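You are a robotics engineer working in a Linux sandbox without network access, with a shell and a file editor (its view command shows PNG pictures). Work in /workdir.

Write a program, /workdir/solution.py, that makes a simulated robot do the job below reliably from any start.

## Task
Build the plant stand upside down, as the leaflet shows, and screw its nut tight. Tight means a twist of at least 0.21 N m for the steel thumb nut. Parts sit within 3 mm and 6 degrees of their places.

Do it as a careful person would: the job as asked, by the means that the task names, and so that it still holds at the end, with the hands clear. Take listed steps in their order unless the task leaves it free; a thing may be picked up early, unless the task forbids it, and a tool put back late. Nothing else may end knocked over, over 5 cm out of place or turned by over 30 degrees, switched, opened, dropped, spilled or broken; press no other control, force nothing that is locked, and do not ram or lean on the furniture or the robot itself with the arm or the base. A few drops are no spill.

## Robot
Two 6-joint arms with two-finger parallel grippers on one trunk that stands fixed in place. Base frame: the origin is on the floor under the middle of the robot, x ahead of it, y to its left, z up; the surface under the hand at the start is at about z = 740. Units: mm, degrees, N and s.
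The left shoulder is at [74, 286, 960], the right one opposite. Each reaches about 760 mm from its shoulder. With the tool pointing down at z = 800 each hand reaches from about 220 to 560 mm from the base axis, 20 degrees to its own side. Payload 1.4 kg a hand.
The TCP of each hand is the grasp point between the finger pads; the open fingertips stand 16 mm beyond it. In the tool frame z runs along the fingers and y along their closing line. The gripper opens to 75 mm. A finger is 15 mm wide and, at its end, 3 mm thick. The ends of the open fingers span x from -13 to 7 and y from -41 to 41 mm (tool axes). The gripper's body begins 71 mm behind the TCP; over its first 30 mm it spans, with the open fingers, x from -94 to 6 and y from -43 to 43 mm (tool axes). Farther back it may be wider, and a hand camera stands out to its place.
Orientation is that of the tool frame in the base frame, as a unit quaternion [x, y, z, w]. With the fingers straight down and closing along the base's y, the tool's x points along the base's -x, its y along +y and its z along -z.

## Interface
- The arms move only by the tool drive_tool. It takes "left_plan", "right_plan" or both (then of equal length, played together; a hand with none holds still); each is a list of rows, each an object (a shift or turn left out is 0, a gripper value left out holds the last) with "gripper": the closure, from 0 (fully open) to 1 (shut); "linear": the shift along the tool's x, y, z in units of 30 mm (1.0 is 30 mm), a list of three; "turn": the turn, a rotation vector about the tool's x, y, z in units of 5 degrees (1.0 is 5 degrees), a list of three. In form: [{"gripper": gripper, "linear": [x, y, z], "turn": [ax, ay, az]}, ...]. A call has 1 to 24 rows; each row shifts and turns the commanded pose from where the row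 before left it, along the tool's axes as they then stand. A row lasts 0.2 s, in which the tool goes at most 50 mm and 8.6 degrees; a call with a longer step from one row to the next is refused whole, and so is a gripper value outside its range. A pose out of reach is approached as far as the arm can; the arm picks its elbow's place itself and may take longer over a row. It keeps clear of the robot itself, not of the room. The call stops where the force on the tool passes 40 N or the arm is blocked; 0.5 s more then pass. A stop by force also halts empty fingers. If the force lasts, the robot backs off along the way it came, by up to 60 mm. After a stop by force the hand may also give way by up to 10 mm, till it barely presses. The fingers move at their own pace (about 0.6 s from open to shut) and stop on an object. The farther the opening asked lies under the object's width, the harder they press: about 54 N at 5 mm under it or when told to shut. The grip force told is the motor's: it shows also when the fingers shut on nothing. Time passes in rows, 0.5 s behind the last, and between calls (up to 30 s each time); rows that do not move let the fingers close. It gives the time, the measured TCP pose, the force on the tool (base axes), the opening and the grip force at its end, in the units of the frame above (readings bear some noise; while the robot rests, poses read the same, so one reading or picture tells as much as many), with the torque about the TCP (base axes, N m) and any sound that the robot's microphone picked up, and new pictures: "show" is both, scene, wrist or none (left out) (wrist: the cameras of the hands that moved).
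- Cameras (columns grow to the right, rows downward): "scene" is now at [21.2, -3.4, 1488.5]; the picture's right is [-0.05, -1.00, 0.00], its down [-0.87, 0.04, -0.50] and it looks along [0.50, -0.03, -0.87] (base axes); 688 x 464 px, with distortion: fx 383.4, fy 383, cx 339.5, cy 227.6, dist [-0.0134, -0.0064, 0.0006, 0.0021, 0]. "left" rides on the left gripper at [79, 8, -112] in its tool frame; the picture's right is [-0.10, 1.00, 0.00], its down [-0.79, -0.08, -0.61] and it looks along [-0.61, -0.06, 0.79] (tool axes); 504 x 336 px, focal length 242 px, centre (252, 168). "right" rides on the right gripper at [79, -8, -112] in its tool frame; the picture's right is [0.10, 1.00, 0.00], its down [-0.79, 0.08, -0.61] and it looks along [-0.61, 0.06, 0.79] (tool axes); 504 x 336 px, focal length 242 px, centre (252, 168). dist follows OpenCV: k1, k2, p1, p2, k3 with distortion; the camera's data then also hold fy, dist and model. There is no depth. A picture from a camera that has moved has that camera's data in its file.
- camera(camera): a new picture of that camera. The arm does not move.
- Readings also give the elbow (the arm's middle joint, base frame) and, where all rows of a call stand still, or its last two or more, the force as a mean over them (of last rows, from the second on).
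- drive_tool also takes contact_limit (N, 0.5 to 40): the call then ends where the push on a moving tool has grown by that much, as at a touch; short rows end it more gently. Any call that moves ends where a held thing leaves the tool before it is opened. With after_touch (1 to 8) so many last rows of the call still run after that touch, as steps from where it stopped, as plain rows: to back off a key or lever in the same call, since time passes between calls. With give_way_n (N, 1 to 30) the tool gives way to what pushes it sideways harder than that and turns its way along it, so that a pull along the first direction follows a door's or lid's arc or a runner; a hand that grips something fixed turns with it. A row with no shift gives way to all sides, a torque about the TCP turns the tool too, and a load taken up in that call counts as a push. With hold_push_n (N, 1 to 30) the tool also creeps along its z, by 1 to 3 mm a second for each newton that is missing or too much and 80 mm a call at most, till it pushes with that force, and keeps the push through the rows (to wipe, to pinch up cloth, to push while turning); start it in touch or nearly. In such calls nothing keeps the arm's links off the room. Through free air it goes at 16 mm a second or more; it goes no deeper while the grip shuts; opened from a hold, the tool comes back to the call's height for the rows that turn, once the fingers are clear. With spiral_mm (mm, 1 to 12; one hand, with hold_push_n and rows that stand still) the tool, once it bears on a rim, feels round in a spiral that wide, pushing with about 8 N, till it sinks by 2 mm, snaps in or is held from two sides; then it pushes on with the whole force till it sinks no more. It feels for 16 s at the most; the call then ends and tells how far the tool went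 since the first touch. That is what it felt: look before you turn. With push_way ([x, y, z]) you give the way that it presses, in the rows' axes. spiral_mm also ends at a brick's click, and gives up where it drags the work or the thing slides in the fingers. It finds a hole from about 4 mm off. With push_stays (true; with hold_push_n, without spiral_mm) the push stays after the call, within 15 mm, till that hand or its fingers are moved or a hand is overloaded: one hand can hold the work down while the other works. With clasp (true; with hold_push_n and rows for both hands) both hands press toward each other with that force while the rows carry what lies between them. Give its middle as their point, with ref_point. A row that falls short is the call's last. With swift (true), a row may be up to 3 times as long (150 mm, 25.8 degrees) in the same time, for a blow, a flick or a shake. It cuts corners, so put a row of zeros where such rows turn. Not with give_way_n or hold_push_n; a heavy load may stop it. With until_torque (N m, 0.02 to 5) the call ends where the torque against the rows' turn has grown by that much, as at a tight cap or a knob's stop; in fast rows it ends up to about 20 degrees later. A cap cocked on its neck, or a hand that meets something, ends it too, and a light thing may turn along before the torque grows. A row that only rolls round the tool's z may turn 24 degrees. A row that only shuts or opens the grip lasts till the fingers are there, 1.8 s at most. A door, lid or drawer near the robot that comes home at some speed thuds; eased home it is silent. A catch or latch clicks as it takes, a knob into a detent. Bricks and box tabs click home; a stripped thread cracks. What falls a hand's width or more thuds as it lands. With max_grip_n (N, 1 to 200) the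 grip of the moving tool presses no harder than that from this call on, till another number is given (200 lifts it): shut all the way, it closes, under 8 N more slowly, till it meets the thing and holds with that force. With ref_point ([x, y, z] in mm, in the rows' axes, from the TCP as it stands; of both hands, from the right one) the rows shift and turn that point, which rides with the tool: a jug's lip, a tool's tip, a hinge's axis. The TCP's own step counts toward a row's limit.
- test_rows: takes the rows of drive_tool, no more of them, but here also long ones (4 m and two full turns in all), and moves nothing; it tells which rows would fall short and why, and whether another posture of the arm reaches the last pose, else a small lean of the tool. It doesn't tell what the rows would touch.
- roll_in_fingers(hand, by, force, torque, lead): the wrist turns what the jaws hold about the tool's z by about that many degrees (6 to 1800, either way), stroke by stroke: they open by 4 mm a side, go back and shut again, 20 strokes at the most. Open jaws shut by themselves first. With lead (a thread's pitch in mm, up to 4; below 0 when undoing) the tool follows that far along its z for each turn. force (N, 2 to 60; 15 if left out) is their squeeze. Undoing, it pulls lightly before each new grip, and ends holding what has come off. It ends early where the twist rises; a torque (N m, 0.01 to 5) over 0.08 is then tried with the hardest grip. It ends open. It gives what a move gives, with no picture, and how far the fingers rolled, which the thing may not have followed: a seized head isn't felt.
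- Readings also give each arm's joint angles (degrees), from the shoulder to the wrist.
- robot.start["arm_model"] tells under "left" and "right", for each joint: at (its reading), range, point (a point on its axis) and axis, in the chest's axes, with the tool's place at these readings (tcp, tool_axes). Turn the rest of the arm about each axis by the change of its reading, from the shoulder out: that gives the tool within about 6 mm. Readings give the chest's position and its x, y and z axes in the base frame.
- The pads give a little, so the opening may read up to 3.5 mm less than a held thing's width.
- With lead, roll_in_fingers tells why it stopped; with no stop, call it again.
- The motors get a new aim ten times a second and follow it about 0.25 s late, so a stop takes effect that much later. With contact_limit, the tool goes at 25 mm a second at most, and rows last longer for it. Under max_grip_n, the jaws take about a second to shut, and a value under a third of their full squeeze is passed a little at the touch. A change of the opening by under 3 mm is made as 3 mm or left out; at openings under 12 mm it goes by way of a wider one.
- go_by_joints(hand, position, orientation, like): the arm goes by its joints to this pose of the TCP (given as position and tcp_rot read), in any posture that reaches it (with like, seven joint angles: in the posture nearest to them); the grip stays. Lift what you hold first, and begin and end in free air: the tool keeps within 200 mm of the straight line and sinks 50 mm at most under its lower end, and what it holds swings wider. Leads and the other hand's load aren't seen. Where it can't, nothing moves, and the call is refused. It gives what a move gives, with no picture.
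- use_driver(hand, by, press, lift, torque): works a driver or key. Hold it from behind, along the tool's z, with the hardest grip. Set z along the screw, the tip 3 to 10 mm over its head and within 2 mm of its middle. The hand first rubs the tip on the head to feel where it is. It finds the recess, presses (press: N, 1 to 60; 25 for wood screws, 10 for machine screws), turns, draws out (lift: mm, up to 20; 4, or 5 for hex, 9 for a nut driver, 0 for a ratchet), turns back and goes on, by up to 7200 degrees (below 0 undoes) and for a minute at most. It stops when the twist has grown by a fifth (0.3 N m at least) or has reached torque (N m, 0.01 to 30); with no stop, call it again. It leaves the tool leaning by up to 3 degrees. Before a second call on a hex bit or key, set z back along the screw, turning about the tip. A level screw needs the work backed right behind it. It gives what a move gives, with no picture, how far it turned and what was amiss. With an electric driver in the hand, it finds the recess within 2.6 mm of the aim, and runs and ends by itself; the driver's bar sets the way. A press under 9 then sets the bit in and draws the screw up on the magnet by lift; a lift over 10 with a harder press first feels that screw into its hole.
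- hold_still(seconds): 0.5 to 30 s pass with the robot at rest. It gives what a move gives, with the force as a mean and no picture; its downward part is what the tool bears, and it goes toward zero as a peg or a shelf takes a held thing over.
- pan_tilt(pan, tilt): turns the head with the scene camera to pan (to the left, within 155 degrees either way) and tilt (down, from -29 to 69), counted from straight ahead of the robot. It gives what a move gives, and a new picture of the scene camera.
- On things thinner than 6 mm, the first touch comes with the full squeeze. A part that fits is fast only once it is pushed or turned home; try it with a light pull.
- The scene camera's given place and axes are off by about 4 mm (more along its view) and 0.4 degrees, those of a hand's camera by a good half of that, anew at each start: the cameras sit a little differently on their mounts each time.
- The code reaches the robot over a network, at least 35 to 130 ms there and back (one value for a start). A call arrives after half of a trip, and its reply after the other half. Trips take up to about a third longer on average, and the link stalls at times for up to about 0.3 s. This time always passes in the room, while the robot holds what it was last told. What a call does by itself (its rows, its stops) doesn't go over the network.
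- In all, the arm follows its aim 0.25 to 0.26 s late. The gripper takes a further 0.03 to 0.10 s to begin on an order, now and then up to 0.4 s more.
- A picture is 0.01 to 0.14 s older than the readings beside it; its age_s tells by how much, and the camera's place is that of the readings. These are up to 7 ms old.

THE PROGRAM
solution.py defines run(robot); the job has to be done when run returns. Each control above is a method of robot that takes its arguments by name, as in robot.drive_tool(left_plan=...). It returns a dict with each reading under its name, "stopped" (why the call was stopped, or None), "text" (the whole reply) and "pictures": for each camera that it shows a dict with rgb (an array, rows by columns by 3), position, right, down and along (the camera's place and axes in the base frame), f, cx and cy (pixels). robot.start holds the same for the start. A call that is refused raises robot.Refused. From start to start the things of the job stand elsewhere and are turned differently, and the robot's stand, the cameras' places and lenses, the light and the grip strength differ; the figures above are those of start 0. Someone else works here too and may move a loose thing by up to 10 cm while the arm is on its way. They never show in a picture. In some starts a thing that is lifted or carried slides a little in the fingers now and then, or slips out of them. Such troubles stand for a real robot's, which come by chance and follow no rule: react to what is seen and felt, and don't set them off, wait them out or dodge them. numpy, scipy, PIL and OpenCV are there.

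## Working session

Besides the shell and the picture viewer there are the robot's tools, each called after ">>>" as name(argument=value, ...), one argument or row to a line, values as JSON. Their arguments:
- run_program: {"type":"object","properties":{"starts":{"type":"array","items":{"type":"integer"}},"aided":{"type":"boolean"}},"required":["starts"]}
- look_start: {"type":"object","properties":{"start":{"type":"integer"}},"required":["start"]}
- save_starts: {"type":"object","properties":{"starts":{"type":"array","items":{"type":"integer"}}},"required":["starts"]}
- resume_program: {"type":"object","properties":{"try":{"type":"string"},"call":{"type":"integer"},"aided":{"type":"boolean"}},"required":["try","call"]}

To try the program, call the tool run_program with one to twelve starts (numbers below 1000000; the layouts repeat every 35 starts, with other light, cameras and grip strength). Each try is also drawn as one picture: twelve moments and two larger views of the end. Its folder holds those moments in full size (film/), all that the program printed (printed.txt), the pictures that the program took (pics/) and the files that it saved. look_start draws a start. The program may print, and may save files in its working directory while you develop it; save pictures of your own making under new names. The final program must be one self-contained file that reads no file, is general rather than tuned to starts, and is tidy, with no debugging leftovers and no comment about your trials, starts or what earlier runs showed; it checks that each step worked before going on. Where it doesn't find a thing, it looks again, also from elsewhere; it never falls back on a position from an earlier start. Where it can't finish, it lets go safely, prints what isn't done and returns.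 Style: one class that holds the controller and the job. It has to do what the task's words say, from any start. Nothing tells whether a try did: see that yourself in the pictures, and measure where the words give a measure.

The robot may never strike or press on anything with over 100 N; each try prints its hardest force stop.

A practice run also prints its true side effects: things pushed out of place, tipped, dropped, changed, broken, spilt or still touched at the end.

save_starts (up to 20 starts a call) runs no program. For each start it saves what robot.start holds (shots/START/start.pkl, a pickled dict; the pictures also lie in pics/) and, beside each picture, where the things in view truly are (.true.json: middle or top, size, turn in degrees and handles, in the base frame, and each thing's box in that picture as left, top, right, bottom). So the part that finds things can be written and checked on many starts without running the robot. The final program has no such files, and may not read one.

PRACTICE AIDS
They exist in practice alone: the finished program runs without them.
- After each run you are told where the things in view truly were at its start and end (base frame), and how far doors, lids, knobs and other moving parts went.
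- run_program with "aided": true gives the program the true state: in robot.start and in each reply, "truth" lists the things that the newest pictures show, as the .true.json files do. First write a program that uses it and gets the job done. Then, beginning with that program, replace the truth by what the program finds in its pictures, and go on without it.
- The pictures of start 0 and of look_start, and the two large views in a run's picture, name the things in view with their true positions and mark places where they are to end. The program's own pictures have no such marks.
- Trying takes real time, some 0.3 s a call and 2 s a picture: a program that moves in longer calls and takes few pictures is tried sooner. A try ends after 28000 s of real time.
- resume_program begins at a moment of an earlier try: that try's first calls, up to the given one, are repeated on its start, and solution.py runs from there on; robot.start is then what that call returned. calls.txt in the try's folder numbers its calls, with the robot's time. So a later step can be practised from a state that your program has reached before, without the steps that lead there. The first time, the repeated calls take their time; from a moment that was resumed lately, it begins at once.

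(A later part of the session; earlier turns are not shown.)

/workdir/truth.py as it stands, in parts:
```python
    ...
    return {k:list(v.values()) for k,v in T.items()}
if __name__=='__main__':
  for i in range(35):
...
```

```bash
cd /workdir; cat > k0.py <<'E'
import pickle,numpy as np
from scipy.spatial.transform import Rotation as Ro
np.set_printoptions(precision=2,suppress=True,linewidth=160)
for h in ('left','right'):
  for i in (0,1,2,32):
    m=pickle.load(open(f'shots/{i}/start.pkl','rb'))['arm_model'][h]
    # bring to zero pose
    P=np.array(m['point']);A=np.array(m['axis']);q=np.array(m['at']);t=np.array(m['tcp']);X=np.array(m['tool_axes']).T
    for j in (0,1,3,4,5,6):
        R=Ro.from_rotvec(A[j]/np.linalg.norm(A[j])*-np.radians(q[j])).as_matrix();c=P[j].copy()
        P[j+1:]=(P[j+1:]-c)@R.T+c;A[j+1:]=A[j+1:]@R.T;t=R@(t-c)+c;X=R@X
    print(h,i,P[[0,1,3,4,5,6]].tolist() and P[[0,1,3,4,5,6]].ravel(),t)
    if i==0: print(A[[0,1,3,4,5,6]],X)
E
python3 k0.py
```

```text
left 0 [ 60.   300.   -40.9   79.94 299.98  -0.    79.99 299.95 264.03  20.05 299.94 509.06 -19.44 300.03 583.05  20.06 264.71 583.01] [ 64.   133.75 583.01]
[[ 0.  0. -1.]
 [ 0.  1.  0.]
 [ 0.  1.  0.]
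 [ 0.  1.  0.]
 [-1.  0.  0.]
 [ 0.  1.  0.]] [[ 1.  0. -0.]
 [-0. -0. -1.]
 [-0.  1. -0.]]
left 1 [ 60.   300.   -40.9   80.   300.03   0.    79.94 299.96 263.96  19.86 299.95 509.   -19.58 299.97 582.96  19.91 264.63 583.01] [ 63.88 133.64 582.99]
left 2 [ 60.   300.   -40.9   79.95 300.     0.    80.01 299.95 263.97  19.99 299.97 508.96 -19.56 299.98 583.    20.   264.71 583.02] [ 64.01 133.71 583.03]
left 32 [ 60.   300.   -40.9   80.01 299.92  -0.    79.94 299.97 263.96  19.95 300.03 509.01 -19.61 300.   582.97  19.93 264.66 582.97] [ 63.93 133.65 582.9 ]
right 0 [  60.   -300.    -40.9    80.01 -299.91    0.     80.05 -300.    263.96   20.05 -300.    508.9   -19.46 -300.03  582.83   20.01 -264.65  582.8 ] [  64.02 -133.64  582.79]
[[ 0.  0.  1.]
 [-0.  1.  0.]
 [-0.  1. -0.]
 [-0.  1.  0.]
 [ 1.  0.  0.]
 [-0.  1.  0.]] [[ 1.  0. -0.]
 [ 0.  0.  1.]
 [ 0. -1.  0.]]
right 1 [  60.   -300.    -40.9    80.01 -300.03    0.     79.97 -300.    264.04   19.96 -299.96  509.04  -19.51 -300.02  583.01   19.94 -264.69  583.04] [  63.87 -133.68  582.97]
right 2 [  60.   -300.    -40.9    80.02 -299.99    0.     80.01 -300.    264.     20.05 -299.94  508.97  -19.49 -299.96  582.92   20.07 -264.61  582.92] [  64.08 -133.64  582.95]
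right 32 [  60.   -300.    -40.9    80.02 -299.98    0.     80.04 -299.94  263.99   20.04 -300.03  508.96  -19.52 -299.99  582.93   20.02 -264.65  583.01] [  63.93 -133.71  582.98]
```

>>> look_start(
  start=14,
)

```text
clock: 0.0
left_position: [264.4, 73.6, 976.5]
left_tcp_rot: [0.0, 1.0, 0.002, 0.003]
left_ft_force: [0.2, -0.6, 0.3]
left_ft_torque: [-0.02, -0.03, 0.0]
left_finger_gap: 75.0
left_gripper_force: 0.0
left_joint angles: [42.6, 13.8, 0.0, 89.8, 76.2, 90.4, 42.5]
left_elbow: [121.0, 244.0, 1216.0]
right_position: [230.5, -502.3, 976.0]
right_tcp_rot: [0.001, 1.0, -0.006, 0.003]
right_ft_force: [-0.3, 0.0, -1.4]
right_ft_torque: [-0.01, -0.05, 0.04]
right_finger_gap: 75.0
right_gripper_force: 0.0
right_joint angles: [-43.1, 4.3, 0.0, 101.0, 74.0, 90.4, -43.1]
right_elbow: [89.0, -327.1, 1222.9]
chest position: [0.0, -0.2, 960.0]
chest axes: [[1.0, 0.0004, 0.0], [-0.0004, 1.0, 0.0], [0.0, 0.0, 1.0]]
head pan, tilt: [-1.7, 62.9]
pictures: runs/005_start14/pics/000_scene.png, runs/005_start14/pics/000_right.png, runs/005_start14/pics/000_left.png
```

View /workdir/runs/005_start14/pics/000_scene.png

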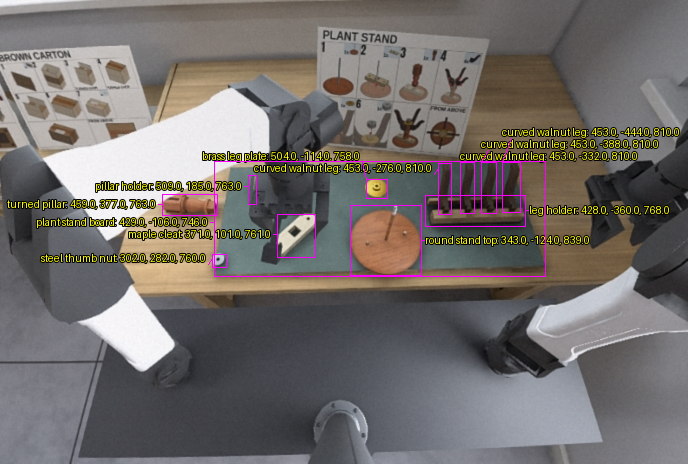

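```bash
cd /workdir; mkdir -p src; cat > src/kin.py <<'E'
import numpy as np, cv2, pickle
from scipy.spatial.transform import Rotation as Ro
SIDE={'left':1.0,'right':-1.0}
LIM=np.radians([[-148,173],[-88,118],[2,175],[-88,88],[2,178],[-118,118]])
def unit(v):
    v=np.asarray(v,float); return v/np.linalg.norm(v)
def rot(v): return cv2.Rodrigues(np.asarray(v,float))[0]
def rvec(R): return Ro.from_matrix(R).as_rotvec()
def frame(R=None,p=(0,0,0)):
    T=np.eye(4)
    if R is not None: T[:3,:3]=R
    T[:3,3]=p; return T
def inv(T): return frame(T[:3,:3].T,-T[:3,:3].T@T[:3,3])
def rz(d): return rot([0,0,np.radians(d)])
def ry(d): return rot([0,np.radians(d),0])
def rx(d): return rot([np.radians(d),0,0])
def apply(T,P): return np.asarray(P,float)@T[:3,:3].T+T[:3,3]
def chain(h):
    s=SIDE[h]
    P=np.array([[60,300*s,960],[80,300*s,960],[80,300*s,1224],[20,300*s,1469],[20,300*s,1543],[20,300*s,1543.]])
    A=np.array([[0,0,-s],[0,1,0],[0,1,0],[0,1,0],[-s,0,0],[0,1,0.]])
    M=frame(np.array([[1,0,0],[0,0,-s],[0,s,0.]]),[64,133.7*s,1543])
    return P,A,M
def fk(h,q,full=False):
    P,A,M=chain(h); T=np.eye(4); pts=[];ax=[]
    for p,a,x in zip(P,A,q):
        pts.append(apply(T,p)); ax.append(T[:3,:3]@a)
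        R=rot(a*x); T=T@frame(R,p-R@p)
    return (T@M,np.array(pts),np.array(ax)) if full else T@M
def ik(h,T):
    s=SIDE[h]; x,z=T[:3,0],T[:3,2]
    W=T[:3,3]-166.3*z-44*x-[60,300*s,960]
    az=np.arctan2(W[1],W[0]); er=np.array([np.cos(az),np.sin(az),0]); et=np.array([-er[1],er[0],0])
    pitch=np.arctan2(z@er,z[2])%(2*np.pi)
    if pitch>1.75*np.pi: pitch-=2*np.pi
    q5=np.arccos(np.clip(-s*(z@et),-1,1))
    r=np.hypot(W[0],W[1])-20-74*np.sin(pitch); hh=W[2]-74*np.cos(pitch)
    L1,L2,b=264.,np.hypot(60,245),np.arctan2(60,245)
    c=(r*r+hh*hh-L1*L1-L2*L2)/(2*L1*L2)
    if abs(c)>1: return None
    e=np.arccos(c); q2=np.arctan2(r,hh)-np.arctan2(L2*np.sin(e),L1+L2*np.cos(e)); q3=e+b
    x0=np.cos(pitch)*er-np.sin(pitch)*np.array([0,0,1.])
    q6=-s*np.arctan2(np.cross(x0,x)@z,x0@x)
    return np.array([-s*az,q2,q3,pitch-q2-q3,q5,q6])
def margin(h,T):
    q=ik(h,T)
    if q is None: return -99.
    lo=LIM[:,0].copy(); lo[2]=np.radians(25)
    return np.degrees(min((q-lo).min(),(LIM[:,1]-q).min()))
DOWN=np.diag([-1.,1,-1])
def mount(h):
    s=SIDE[h]
    return None
def readT(r,h): return frame(Ro.from_quat(r[h+'_tcp_rot']).as_matrix(),r[h+'_position'])
def readq(r,h): return np.radians(np.array(r[h+'_joint angles'])[[0,1,3,4,5,6]])
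def camT(p):
    R=np.array([p['right'],p['down'],p['along']],float).T
    u,_,vt=np.linalg.svd(R); return frame(u@vt,p['position'])
E
cat > k1.py <<'E'
import sys; sys.path.insert(0,'src')
from kin import *
np.set_printoptions(precision=4,suppress=True,linewidth=160)
for h in SIDE:
  Ms=[]
  for i in range(35):
    d=pickle.load(open(f'shots/{i}/start.pkl','rb'))
    T=readT(d,h);q=readq(d,h)
    if i in(0,32): print(np.degrees(ik(h,T)-q),(inv(fk(h,q))@T)[:3,3])
    m=d['arm_model'][h]; T[:3,:3]=np.array(m['tool_axes']).T
    Ms.append(inv(T)@camT(d['pictures'][h]))
  print(np.mean(Ms,0),np.std(Ms,0))
  rng=np.random.default_rng(0);bad=0
  for k in range(1000):
    q=rng.uniform(np.radians([-90,-10,30,-80,10,-110]),np.radians([90,90,120,80,170,110]))
    T=fk(h,q);q2=ik(h,T)
    if q2 is None or abs(q2-q).max()>1e-4: bad+=1
  print('bad',bad)
E
python3 k1.py
```

```text
[ 0.0115 -0.0023 -0.0646  0.0562  0.0335 -0.0039] [-0.0428  0.0102 -0.2741]
[ 0.      0.1297 -0.1606  0.0338 -0.0041 -0.0287] [-0.2877 -0.3546  0.1821]
[[  -0.0972   -0.7872   -0.609    79.5632]
 [   0.9953   -0.0768   -0.0597    7.7547]
 [   0.0002   -0.6119    0.7909 -112.8309]
 [   0.        0.        0.        1.    ]] [[0.0008 0.0007 0.001  0.2744]
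 [0.0001 0.0008 0.001  0.3378]
 [0.0011 0.0009 0.0007 0.183 ]
 [0.     0.     0.     0.    ]]
bad 1
[ 0.0097  0.013   0.0743 -0.0325 -0.0406  0.0075] [0.0278 0.2489 0.3767]
[-0.0465  0.0082 -0.0897  0.0272  0.0428 -0.019 ] [ 0.3474 -0.3161 -0.3695]
[[   0.0978   -0.7872   -0.609    79.5089]
 [   0.9952    0.0774    0.0597   -7.8355]
 [   0.0001   -0.6119    0.7909 -111.1831]
 [   0.        0.        0.        1.    ]] [[0.0008 0.0007 0.0009 0.2479]
 [0.0001 0.0007 0.001  0.1773]
 [0.001  0.001  0.0007 0.2008]
 [0.     0.     0.     0.    ]]
bad 1
```

```bash
cd /workdir; cat > src/exp.py <<'E'
MOUNT={'left':frame(np.array([[-0.0972,-0.7872,-0.609],[0.9953,-0.0768,-0.0597],[0.0002,-0.6119,0.7909]]),[79.56,7.75,-112.83]),
       'right':frame(np.array([[0.0978,-0.7872,-0.609],[0.9952,0.0774,0.0597],[0.0001,-0.6119,0.7909]]),[79.51,-7.84,-111.18])}
class X:
    def __init__(s,robot):
        s.robot=robot; s.r=robot.start; s.cmd={h:readT(s.r,h) for h in SIDE}; s.log=[]; s.grip={'left':0,'right':0}
    def rows(s,h,path):
        out=[];c=s.cmd[h]
        for T in path:
            D=inv(c)@T; out.append({'linear':list(D[:3,3]/30),'turn':list(np.degrees(rvec(D[:3,:3]))/5),'gripper':s.grip[h]}); c=T
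        s.cmd[h]=c; return out
    def run(s,h,path,**k):
        for i in range(0,len(path),24):
            s.r=s.robot.drive_tool(**{h+'_plan':s.rows(h,path[i:i+24])},**k)
            if s.r['stopped'] or 'out of reach' in s.r['text']:
                print('STOP',s.r['stopped'],[l for l in s.r['text'].split('\n') if 'reach' in l]); s.cmd[h]=readT(s.r,h); return False
        return True
    def joint(s,h,T,step=30,deg=7):
        a,b=ik(h,s.cmd[h]),ik(h,T)
        for n in range(1,200):
            path=[fk(h,a+(b-a)*(i/n)) for i in range(n+1)]
            D=[inv(p)@q for p,q in zip(path,path[1:])]
            if max(np.linalg.norm(d[:3,3]) for d in D)<step and max(np.degrees(np.linalg.norm(rvec(d[:3,:3]))) for d in D)<deg: break
        return s.run(h,path[1:]+[T])
    def line(s,h,T,step=20,deg=6,**k):
        A=s.cmd[h]; w=rvec(A[:3,:3].T@T[:3,:3]); d=T[:3,3]-A[:3,3]
        n=int(max(np.linalg.norm(d)/step,np.degrees(np.linalg.norm(w))/deg))+1
        return s.run(h,[frame(A[:3,:3]@rot(w*i/n),A[:3,3]+d*i/n) for i in range(1,n+1)],**k)
    def setgrip(s,h,g,**k):
        s.grip[h]=g; s.run(h,[s.cmd[h]]*3,**k)
    def snap(s,c,tag):
        p=s.robot.camera(camera=c)['pictures'][c]
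        s.log.append(dict(tag=tag,cam=c,pic=p,r={k:v for k,v in s.r.items() if k!='pictures'},cmd={h:s.cmd[h].copy() for h in SIDE}))
        pickle.dump(s.log,open('log.pkl','wb'))
    def view(s,h,P,dist,az,tilt,px=(252,85),roll=0):
        R=rz(az)@ry(-tilt)@DOWN@rz(roll)
        d=MOUNT[h][:3,:3]@unit([(px[0]-252)/242.2,(px[1]-168)/242.2,1])
        return frame(R,np.array(P)-R@(MOUNT[h][:3,3]+d*dist))
E
cat > job.py <<'E'
def run(robot):
    s=X(robot)
    def go(h,P,dist,az,tilt,tag,**k):
        T=s.view(h,P,dist,az,tilt,**k); m=margin(h,T)
        low=min(apply(T,[[0,41,16],[0,-41,16],[-94,43,-71],[-94,-43,-71],[95,0,-100]])[:,2])
        print(tag,T[:3,3].round(),round(m,1),round(low))
        if m<2 or low<775: return
        if robot is None: return
        s.joint(h,T); s.snap(h,tag)
    s.snap('scene','scene0')
    L='left';R='right'
    pil=[495,291,867];cl=[362,-39,770];top=[527,-132,766];pl=[588,36,758];nut=[467,123,760];ph=[563,158,774]
    go(L,pil,170,0,0,'pil0');go(L,pil,150,0,-10,'pil1');go(L,pil,150,-40,0,'pil2');go(L,pil,150,40,10,'pil3')
    go(L,[495,291,830],220,0,25,'pil4');go(L,[495,291,810],220,0,40,'pil5')
    go(L,[495,291,810],300,0,0,'up')
    go(L,[500,100,760],330,-20,0,'ov0');go(L,[480,0,760],330,-30,10,'ov1')
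    go(L,nut,175,-20,0,'nut0');go(L,nut,175,-20,25,'nut1');go(L,ph,175,-20,0,'ph0');go(L,pl,175,-30,0,'pl0');go(L,pl,175,-30,25,'pl1')
    go(L,cl,190,-45,0,'cl0');go(L,cl,180,0,0,'cl1');go(L,cl,180,-20,25,'cl2')
    go(L,[400,200,760],330,0,0,'up')
    go(R,[500,-380,800],320,0,0,'ovr');go(R,top,330,30,0,'top0');go(R,[527,-132,850],260,30,30,'top1');go(R,[527,-132,925],170,30,10,'top2')
    go(R,[500,-380,800],320,0,0,'ovr')
    go(R,[490,-303,800],220,0,0,'leg0');go(R,[490,-359,800],200,0,20,'leg1');go(R,[500,-471,800],230,60,20,'leg2');go(R,[500,-303,800],250,-70,10,'leg3')
    s.snap('scene','scene1')
E
cat src/kin.py src/exp.py job.py > solution.py
python3 - <<'E'
import pickle,re
src=open('solution.py').read().replace("if robot is None: return","return").replace("s.snap('scene'","print('scene'")
class R: start=pickle.load(open('shots/1/start.pkl','rb'))
exec(src); run(R)
E
```

```text
scene scene0
pil0 [520. 289. 915.] -99.0 899
pil1 [531. 288. 890.] -99.0 874
pil2 [517. 268. 896.] 2.9 880
pil3 [517. 305. 901.] 20.1 885
pil4 [463. 290. 920.] 49.7 906
pil5 [441. 290. 889.] 46.5 877
up [478. 293. 981.] -13.2 965
ov0 [476. 112. 960.] -99.0 944
ov1 [429.  33. 952.] 9.4 936
nut0 [488. 113. 813.] 15.8 797
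nut1 [465. 121. 818.] 67.0 803
ph0 [584. 148. 827.] -99.0 811
pl0 [607.  22. 811.] -99.0 795
pl1 [586.  35. 816.] -6.5 801
cl0 [374. -53. 837.] 6.2 821
cl1 [384. -41. 828.] 16.6 812
cl2 [357. -39. 831.] 59.0 817
up [374. 203. 960.] 12.9 944
ovr [ 477. -382.  992.] -99.0 976
top0 [ 505. -147.  967.] -99.0 951
top1 [ 466. -168.  965.] 45.1 951
top2 [ 540. -122.  978.] -99.0 963
ovr [ 477. -382.  992.] -99.0 976
leg0 [ 499. -302.  897.] 7.4 881
leg1 [ 478. -357.  879.] 49.0 864
leg2 [ 484. -498.  902.] 11.2 887
leg3 [ 492. -282.  923.] 15.3 908
scene scene1
```

```bash
cd /workdir; python3 - <<'E'
s=open('job.py').read()
s=s.replace("""        T=s.view(h,P,dist,az,tilt,**k); m=margin(h,T)
""","""        for tilt in range(tilt,60,3):
            T=s.view(h,P,dist,az,tilt,**k); m=margin(h,T)
            if m>3: break
""")
open('job.py','w').write(s)
E
cat src/kin.py src/exp.py job.py > solution.py
```

```text
(no output)
```

>>> run_program(
  starts=[1],
)

```text
start 1: the program ran to its end; ended at 60 s after 56 calls; force stops 0; side effects: none; picture: runs/006_start1/film.png
truly, at the start (base frame, mm): round stand top middle [527.0, -132.0, 839.0], turned -89.0 degrees; maple cleat middle [362.0, -39.0, 761.0], turned -89.0 degrees; turned pillar middle [495.0, 291.0, 803.0], turned 13.0 degrees; curved walnut leg middle [514.0, -303.0, 810.0], turned 1.0 degrees; curved walnut leg middle [514.0, -359.0, 810.0], turned 1.0 degrees; curved walnut leg middle [515.0, -415.0, 810.0], turned 1.0 degrees; curved walnut leg middle [516.0, -471.0, 810.0], turned 1.0 degrees; brass leg plate middle [588.0, 36.0, 758.0], turned -110.0 degrees; steel thumb nut middle [467.0, 123.0, 760.0], turned -59.0 degrees; leg holder middle [490.0, -387.0, 768.0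], turned -89.0 degrees; pillar holder middle [563.0, 158.0, 763.0], turned -89.0 degrees
truly, at the end (base frame, mm): round stand top middle [456.0, -176.0, 839.0], turned -89.0 degrees; maple cleat middle [362.0, -39.0, 761.0], turned -89.0 degrees; turned pillar middle [495.0, 291.0, 803.0], turned 13.0 degrees; curved walnut leg middle [514.0, -303.0, 810.0], turned 1.0 degrees; curved walnut leg middle [514.0, -359.0, 810.0], turned 1.0 degrees; curved walnut leg middle [515.0, -415.0, 810.0], turned 1.0 degrees; curved walnut leg middle [516.0, -471.0, 810.0], turned 1.0 degrees; brass leg plate middle [588.0, 36.0, 758.0], turned -110.0 degrees; steel thumb nut middle [467.0, 123.0, 760.0], turned -59.0 degrees; leg holder middle [490.0, -387.0, 768.0], turned -89.0 degrees; plant stand board middle [487.0, -133.0, 746.0], turned -89.0 degrees; pillar holder middle [563.0, 158.0, 763.0], turned -89.0 degrees; plant stand leaflet middle [798.0, -30.0, 873.0], turned -95.0 degrees
pil0 [515. 289. 917.] 10.3 902
pil1 [524. 288. 899.] 9.7 883
pil2 [516. 270. 898.] 9.3 882
pil3 [517. 305. 901.] 20.1 885
pil4 [463. 290. 920.] 49.7 906
pil5 [441. 290. 889.] 46.5 877
up [460. 293. 978.] 7.4 963
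ov0 [457. 119. 956.] 5.3 940
ov1 [429.  33. 952.] 9.4 936
nut0 [488. 113. 813.] 15.8 797
nut1 [465. 121. 818.] 67.0 803
ph0 [571. 153. 831.] 12.8 816
pl0 [584.  36. 816.] 12.4 801
pl1 [583.  36. 816.] 17.5 801
cl0 [374. -53. 837.] 6.2 821
cl1 [384. -41. 828.] 16.6 812
cl2 [357. -39. 831.] 59.0 817
up [374. 203. 960.] 12.9 944
ovr [ 457. -382.  988.] 3.7 972
top0 [ 478. -163.  961.] 9.0 945
top1 [ 466. -168.  965.] 45.1 951
top2 [ 530. -128.  980.] 13.8 966
ovr [ 457. -382.  988.] 3.7 972
leg0 [ 499. -302.  897.] 7.4 881
leg1 [ 478. -357.  879.] 49.0 864
leg2 [ 484. -498.  902.] 11.2 887
leg3 [ 492. -282.  923.] 15.3 908
```

```bash
cd /workdir; cat > mont.py <<'E'
import sys,pickle,cv2,numpy as np
def mont(ims,cols,out):
    H=max(i.shape[0] for i in ims);W=max(i.shape[1] for i in ims)
    ims=[cv2.copyMakeBorder(i,0,H-i.shape[0],0,W-i.shape[1],cv2.BORDER_CONSTANT) for i in ims]
    while len(ims)%cols: ims.append(np.zeros_like(ims[0]))
    cv2.imwrite(out,np.vstack([np.hstack(ims[j:j+cols]) for j in range(0,len(ims),cols)]))
def lab(im,t):
    im=np.ascontiguousarray(im); cv2.putText(im,t,(3,14),0,0.5,(0,0,0),3); cv2.putText(im,t,(3,14),0,0.5,(0,255,255),1); return im
if __name__=='__main__':
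    L=pickle.load(open(sys.argv[1]+'/log.pkl','rb')); a,b=int(sys.argv[2]),int(sys.argv[3]); cols=int(sys.argv[4]) if len(sys.argv)>4 else 3
    mont([lab(e['pic']['rgb'][:,:,::-1].copy(),f"{i} {e['tag']}") for i,e in list(enumerate(L))[a:b]],cols,'v/m.png')
E
python3 - <<'E'
from mont import *
L=pickle.load(open('runs/006_start1/log.pkl','rb'))
mont([lab(e['pic']['rgb'][:250,70:434,::-1].copy(),f"{i} {e['tag']}") for i,e in enumerate(L) if e['cam']!='scene' and e['tag'] not in('up',)][:24],4,'v/m.png')
E
```

```text
(no output)
```

View /workdir/v/m.png

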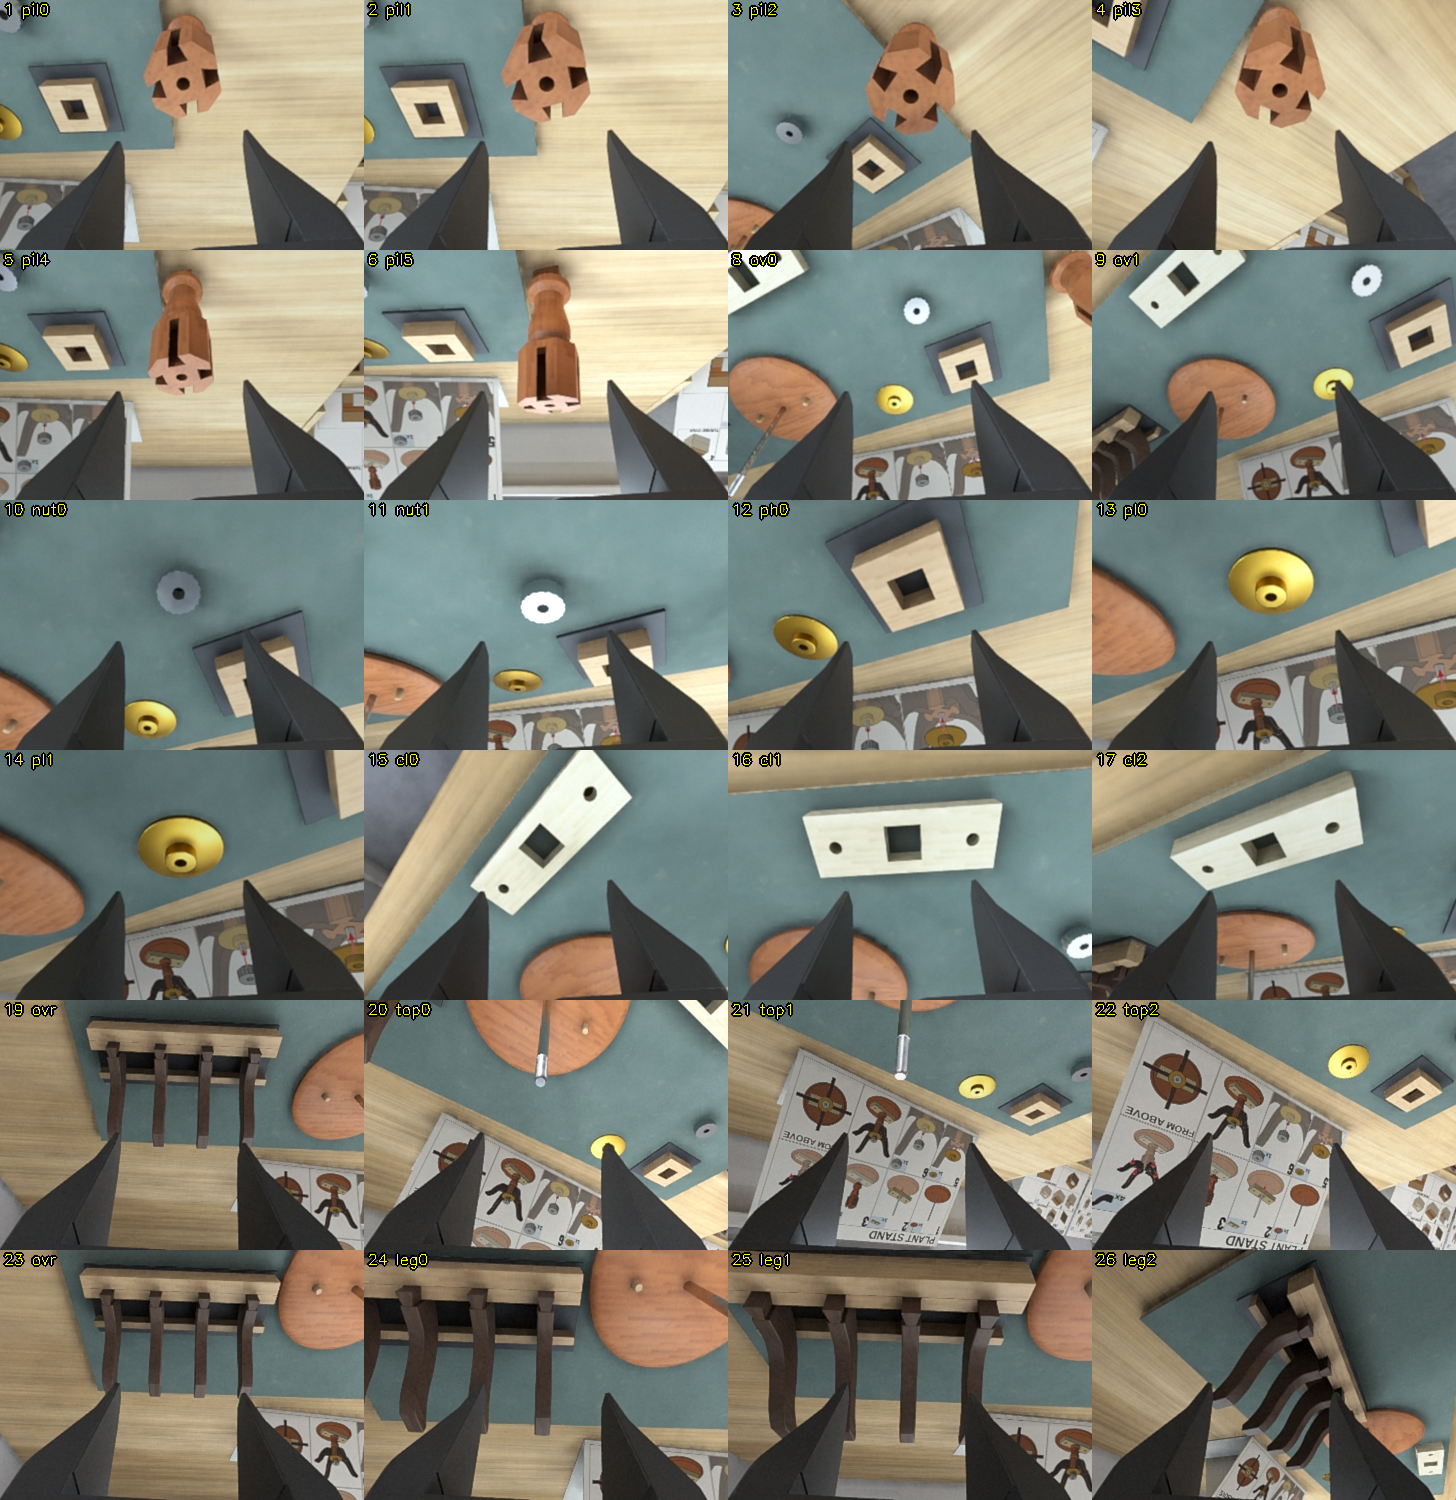

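```bash
cd /workdir; cat > zoom.py <<'E'
from mont import *
def zoom(rgb,box,k,gamma=1.0,grid=10):
    x0,y0,x1,y1=box
    im=rgb[y0:y1,x0:x1,::-1].astype(np.float32)/255
    im=(np.clip(cv2.resize(im,None,fx=k,fy=k,interpolation=cv2.INTER_CUBIC),0,1)**gamma*255).astype(np.uint8).copy()
    if grid:
        for x in range(-(-x0//grid)*grid,x1,grid):
            X=int((x-x0+.5)*k); cv2.line(im,(X,0),(X,6),(0,255,255),1)
            if x%(2*grid)==0: cv2.putText(im,str(x),(X-12,18),0,0.4,(0,255,255),1)
        for y in range(-(-y0//grid)*grid,y1,grid):
            Y=int((y-y0+.5)*k); cv2.line(im,(0,Y),(6,Y),(0,255,255),1)
            if y%(2*grid)==0: cv2.putText(im,str(y),(8,Y+4),0,0.4,(0,255,255),1)
    return im
E
python3 - <<'E'
from zoom import *
L=pickle.load(open('runs/006_start1/log.pkl','rb'))
g=lambda i:L[i]['pic']['rgb']
mont([zoom(g(2),(195,5,310,130),5,.8),zoom(g(6),(195,5,310,175),4,.8),zoom(g(11),(215,65,290,135),6),zoom(g(26),(180,30,330,200),4,.5),zoom(g(27),(160,0,330,170),4,.5),zoom(g(25),(200,20,360,200),4,.5)],3,'v/m.png')
E
```

```text
(no output)
```

View /workdir/v/m.png

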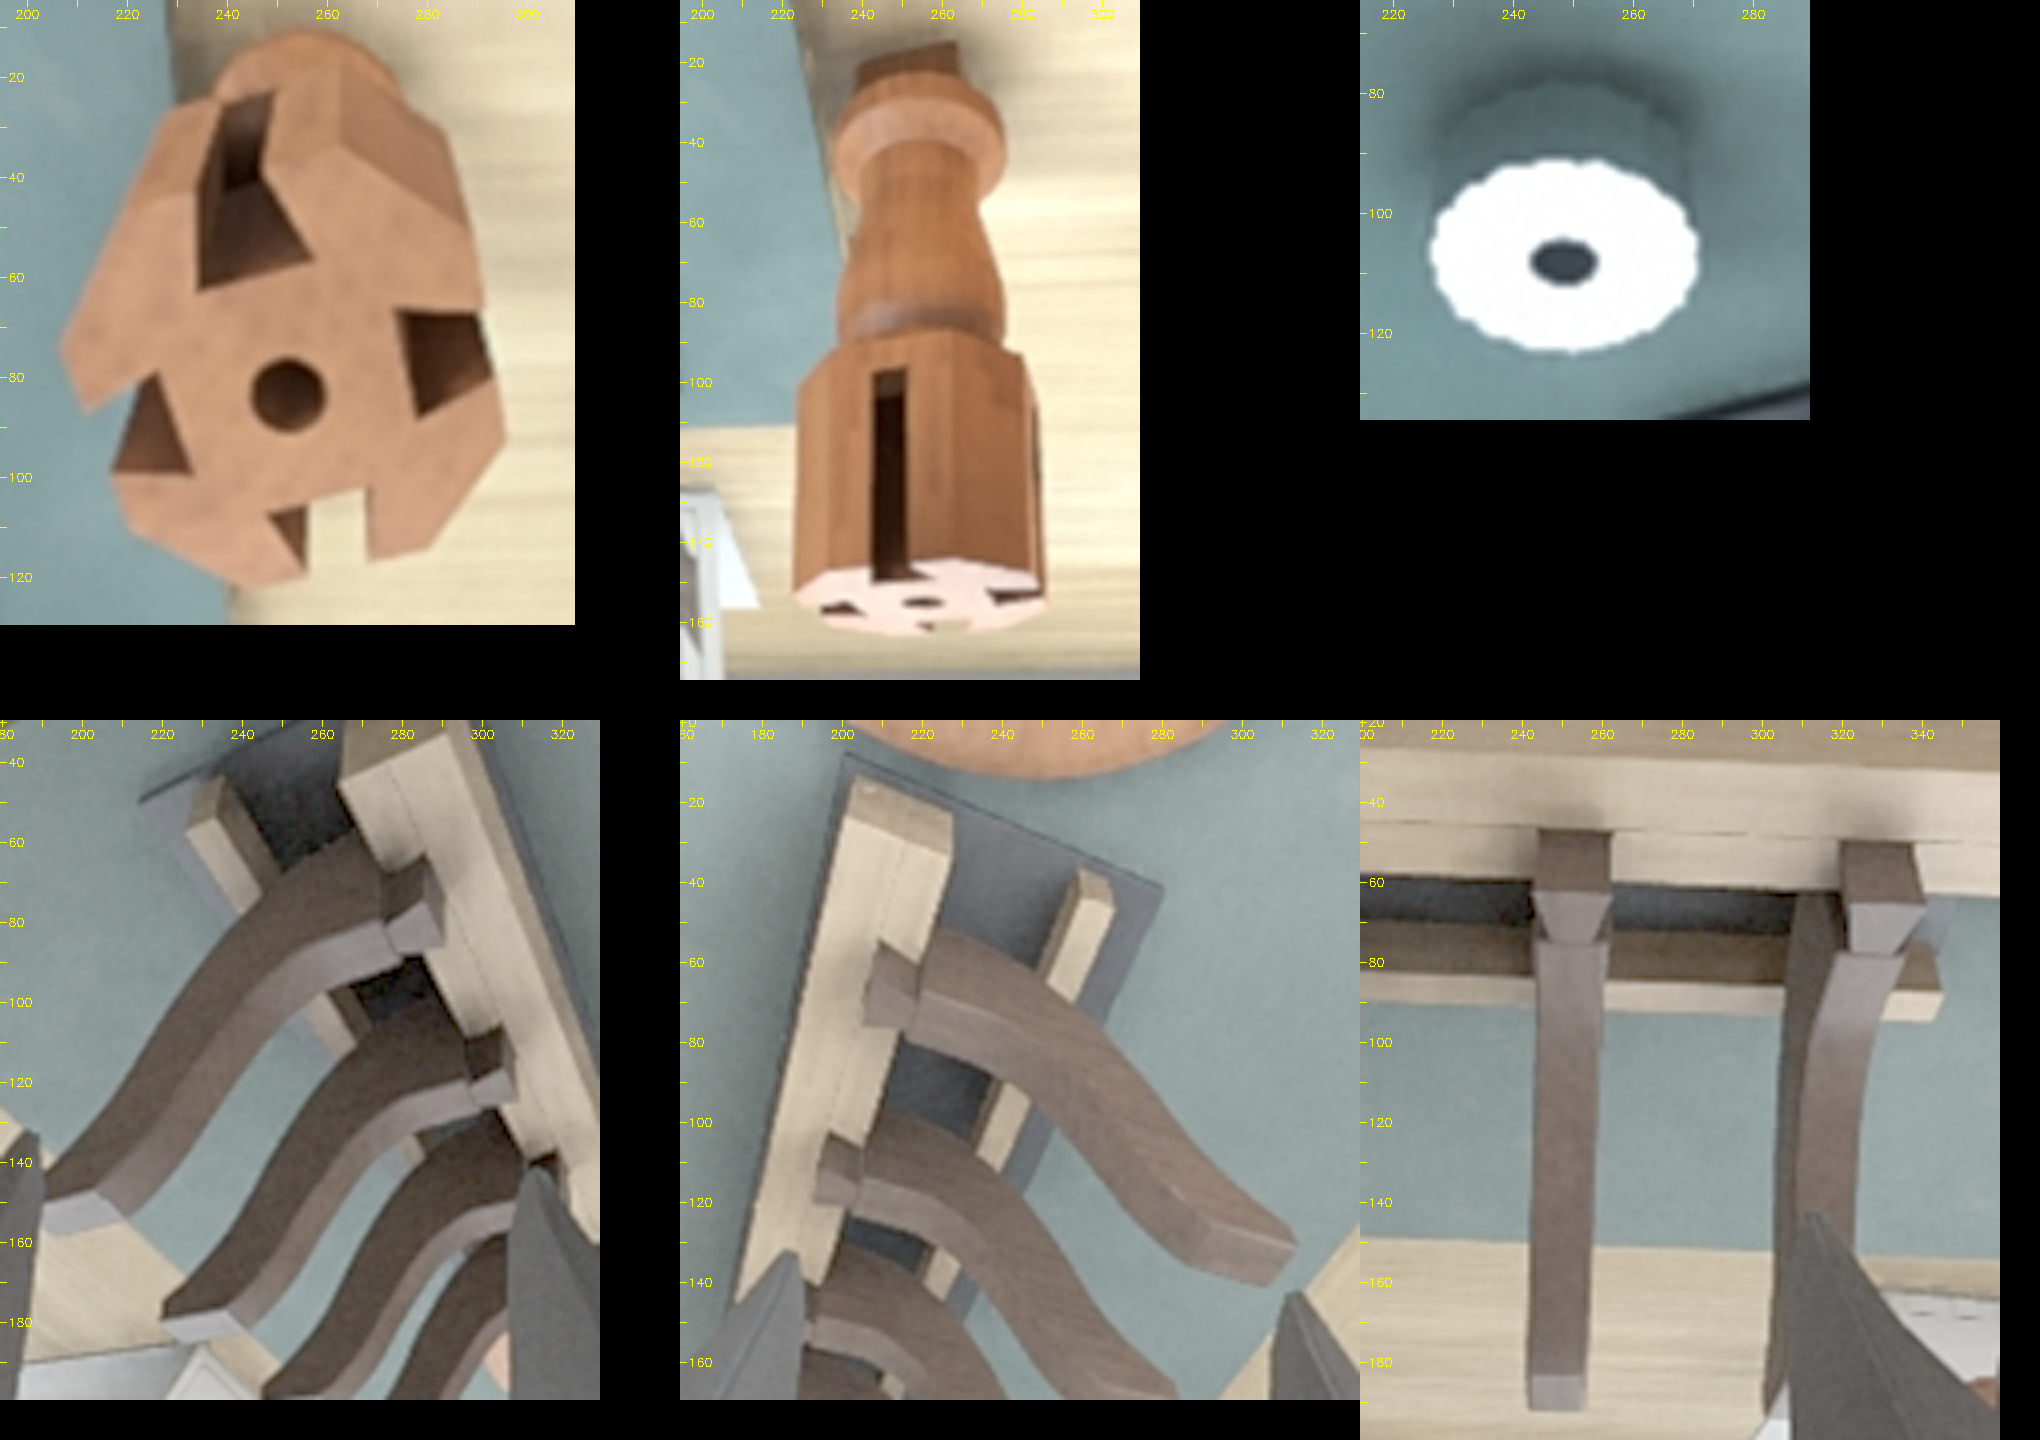

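```bash
cd /workdir
python3 - <<'E'
from zoom import *
L=pickle.load(open('runs/006_start1/log.pkl','rb'))
g=lambda i:L[i]['pic']['rgb']
mont([zoom(g(20),(160,0,340,100),4,.8),zoom(g(21),(215,0,275,90),5,.8),zoom(g(13),(200,40,310,125),5),zoom(g(16),(135,35,345,135),3,1.5),zoom(g(24),(310,0,460,120),4,.8),zoom(g(12),(160,0,330,140),3,.8)],3,'v/m.png')
E
```

```text
(no output)
```

View /workdir/v/m.png

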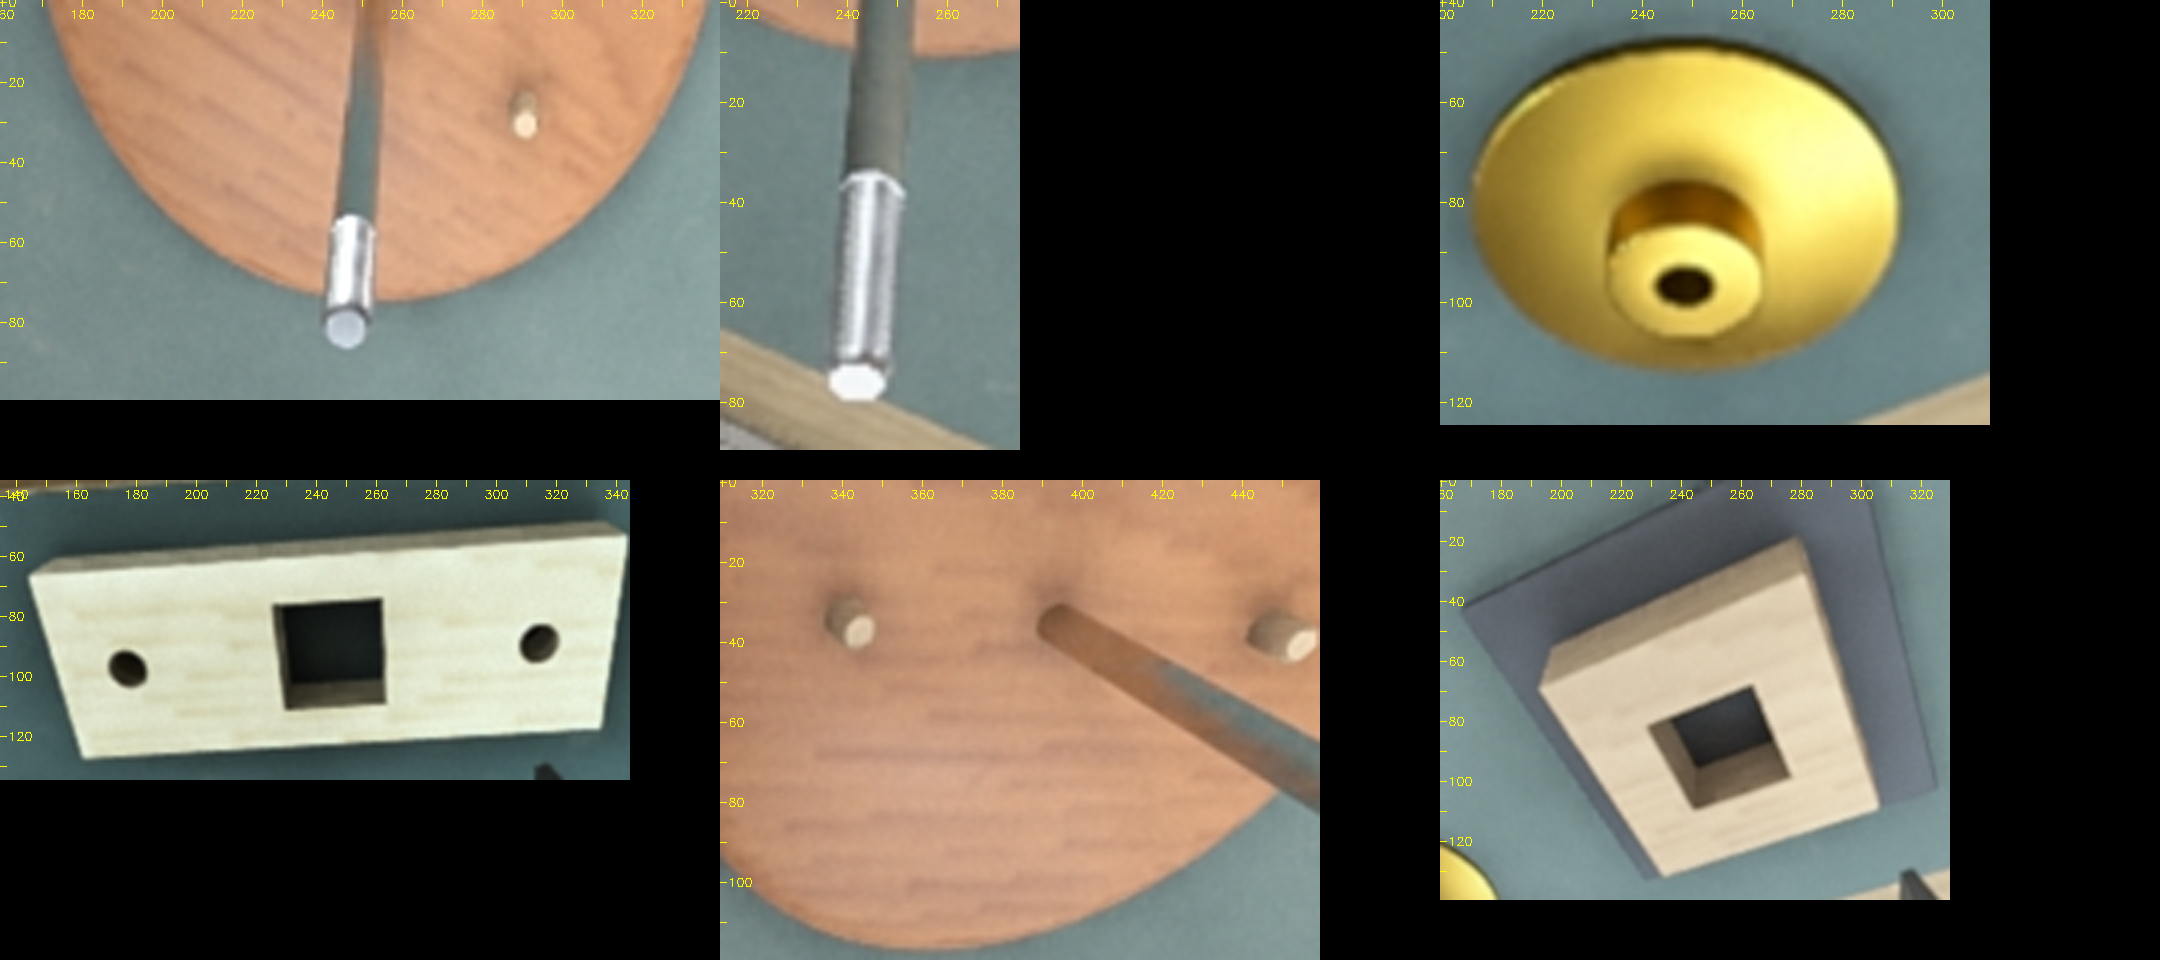

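```bash
cd /workdir; cat >> src/exp.py <<'E'
    def viewdir(s,h,P,d,dist,px=(252,85),zmin=790):
        d=unit(d); c=MOUNT[h][:3,:3]@unit([(px[0]-252)/242.2,(px[1]-168)/242.2,1]); best=(-1e9,None)
        R0=Ro.align_vectors([d],[c])[0].as_matrix()
        for a in range(0,360,6):
            R=rot(d*np.radians(a))@R0; T=frame(R,np.array(P)-R@(MOUNT[h][:3,3]+c*dist)); m=margin(h,T)
            low=min(apply(T,[[0,41,16],[0,-41,16],[-94,43,-71],[-94,-43,-71],[95,0,-100]])[:,2])
            if low>zmin and m>best[0]: best=(m,T)
        return best
E
cat > job.py <<'E'
def run(robot):
    s=X(robot); L='left';R='right'
    def look(h,P,d,dist,tag,**k):
        m,T=s.viewdir(h,P,d,dist,**k); print(tag,round(m),None if T is None else (T[:3,3].round(),T[:3,2].round(2),np.degrees(ik(h,T)).round() if m>0 else 0))
        if m>2 and not DRY: s.joint(h,T); s.snap(h,tag)
    def J(h,T):
        print('J',margin(h,T))
        if not DRY: s.joint(h,T)
    def Ln(h,T,**k):
        print('L',margin(h,T))
        if not DRY: s.line(h,T,**k); print(s.r[h+'_position'],s.r[h+'_ft_force'])
    def G(h,g):
        if not DRY: s.setgrip(h,g); print(s.r[h+'_finger_gap'],s.r[h+'_gripper_force'])
    Rg=ry(-15)@DOWN
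    G(R,.5);J(R,frame(Rg,[495,-303,920]))
    Ln(R,frame(Rg,[500,-303,850]));
    if not DRY: s.snap(R,'pre')
    Ln(R,frame(Rg,[500,-303,805]));
    if not DRY: s.snap(R,'at')
    G(R,1)
    if not DRY: s.snap(R,'grip')
    Ln(R,frame(Rg,[500,-303,900]),step=8)
    if not DRY: s.snap(R,'lift')
    Ln(R,frame(Rg,[400,-300,960]));J(R,frame(Rg,[330,-30,960]))
    if not DRY: s.snap(R,'show'); s.snap('scene','show')
    P=np.array([330,-30,955.])
    J(L,frame(Rg,[330,250,960]))
    look(L,P,[0,-1,0],230,'side',px=(252,95));look(L,P+[-25,0,-15],[0,-1,0],170,'side2');look(L,P+[-25,0,-15],[0.5,-1,0],170,'side3');look(L,P+[-25,0,-15],[0.3,-1,.4],170,'side4')
    look(L,P+[0,0,60],[0,-1,0],330,'hand',px=(252,110));look(L,P+[0,0,60],[-.6,-1,0],330,'hand2',px=(252,110))
    J(L,frame(Rg,[330,250,960]))
    look(L,P+[0,60,0],[0,-1,0],230,'x')
    J(R,frame(rz(85)@Rg,[330,-30,960]))
    look(L,P+[0,0,40],[0,-1,0],300,'front',px=(252,110))
    J(R,frame(rz(-50)@Rg,[330,-30,960]))
    look(L,P+[0,0,40],[0,-1,0],300,'back',px=(252,110));look(L,P+[-15,15,-20],[.5,-1,0.4],175,'back2')
    G(R,1)
E
python3 - <<'E'
import pickle
src=''.join(open(f).read() for f in('src/kin.py','src/exp.py','job.py'))
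open('solution.py','w').write(src+'DRY=False\n')
class R: start=pickle.load(open('shots/1/start.pkl','rb'))
exec(src+'DRY=True\n'); run(R)
E
```

```text
J 30.84184295681041
L 44.41967699689795
L 52.727649972418874
L 34.39890363246122
L 30.395971757328596
J 22.798577451901266
J 31.049577410616948
side 33 (array([318.,  66., 987.]), array([ 0.12, -0.93, -0.34]), array([ 22., -15., 140.,   1.,  35., -46.]))
side2 37 (array([301.,   7., 979.]), array([ 0.03, -0.95, -0.32]), array([ 32.,  -7., 137.,  -9.,  39., -26.]))
side3 30 (array([310.,  14., 971.]), array([ 0.24, -0.94, -0.25]), array([ 28.,  -3., 145., -30.,  45.,  30.]))
side4 8 (array([290.,  17., 963.]), array([ 0.3 , -0.95,  0.04]), array([ 34.,   3., 164., -80.,  51.,   6.]))
hand 23 (array([ 309.,  164., 1031.]), array([ 0.33, -0.91, -0.25]), array([  1., -39., 148.,  17.,  25., -83.]))
hand2 -28 (array([ 408.,  150., 1023.]), array([-0.13, -0.98, -0.13]), 0)
J 31.049577410616948
x 23 (array([307., 127., 987.]), array([ 0.19, -0.95, -0.26]), array([  9., -27., 150.,   5.,  25., -68.]))
J 23.8200395771864
front 30 (array([ 313.,  134., 1015.]), array([ 0.27, -0.91, -0.31]), array([ 10., -32., 145.,  13.,  32., -70.]))
J 8.879935825494398
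back 30 (array([ 313.,  134., 1015.]), array([ 0.27, -0.91, -0.31]), array([ 10., -32., 145.,  13.,  32., -70.]))
back2 8 (array([296.,  35., 957.]), array([ 0.41, -0.91,  0.02]), array([ 31.,   1., 167., -80.,  55.,  14.]))
```

```bash
cd /workdir; sed -i "s/\],170,/],200,/g; s/,175,'back2'/,210,'back2'/" job.py; (cat src/kin.py src/exp.py job.py; echo DRY=False) > solution.py
```

```text
(no output)
```

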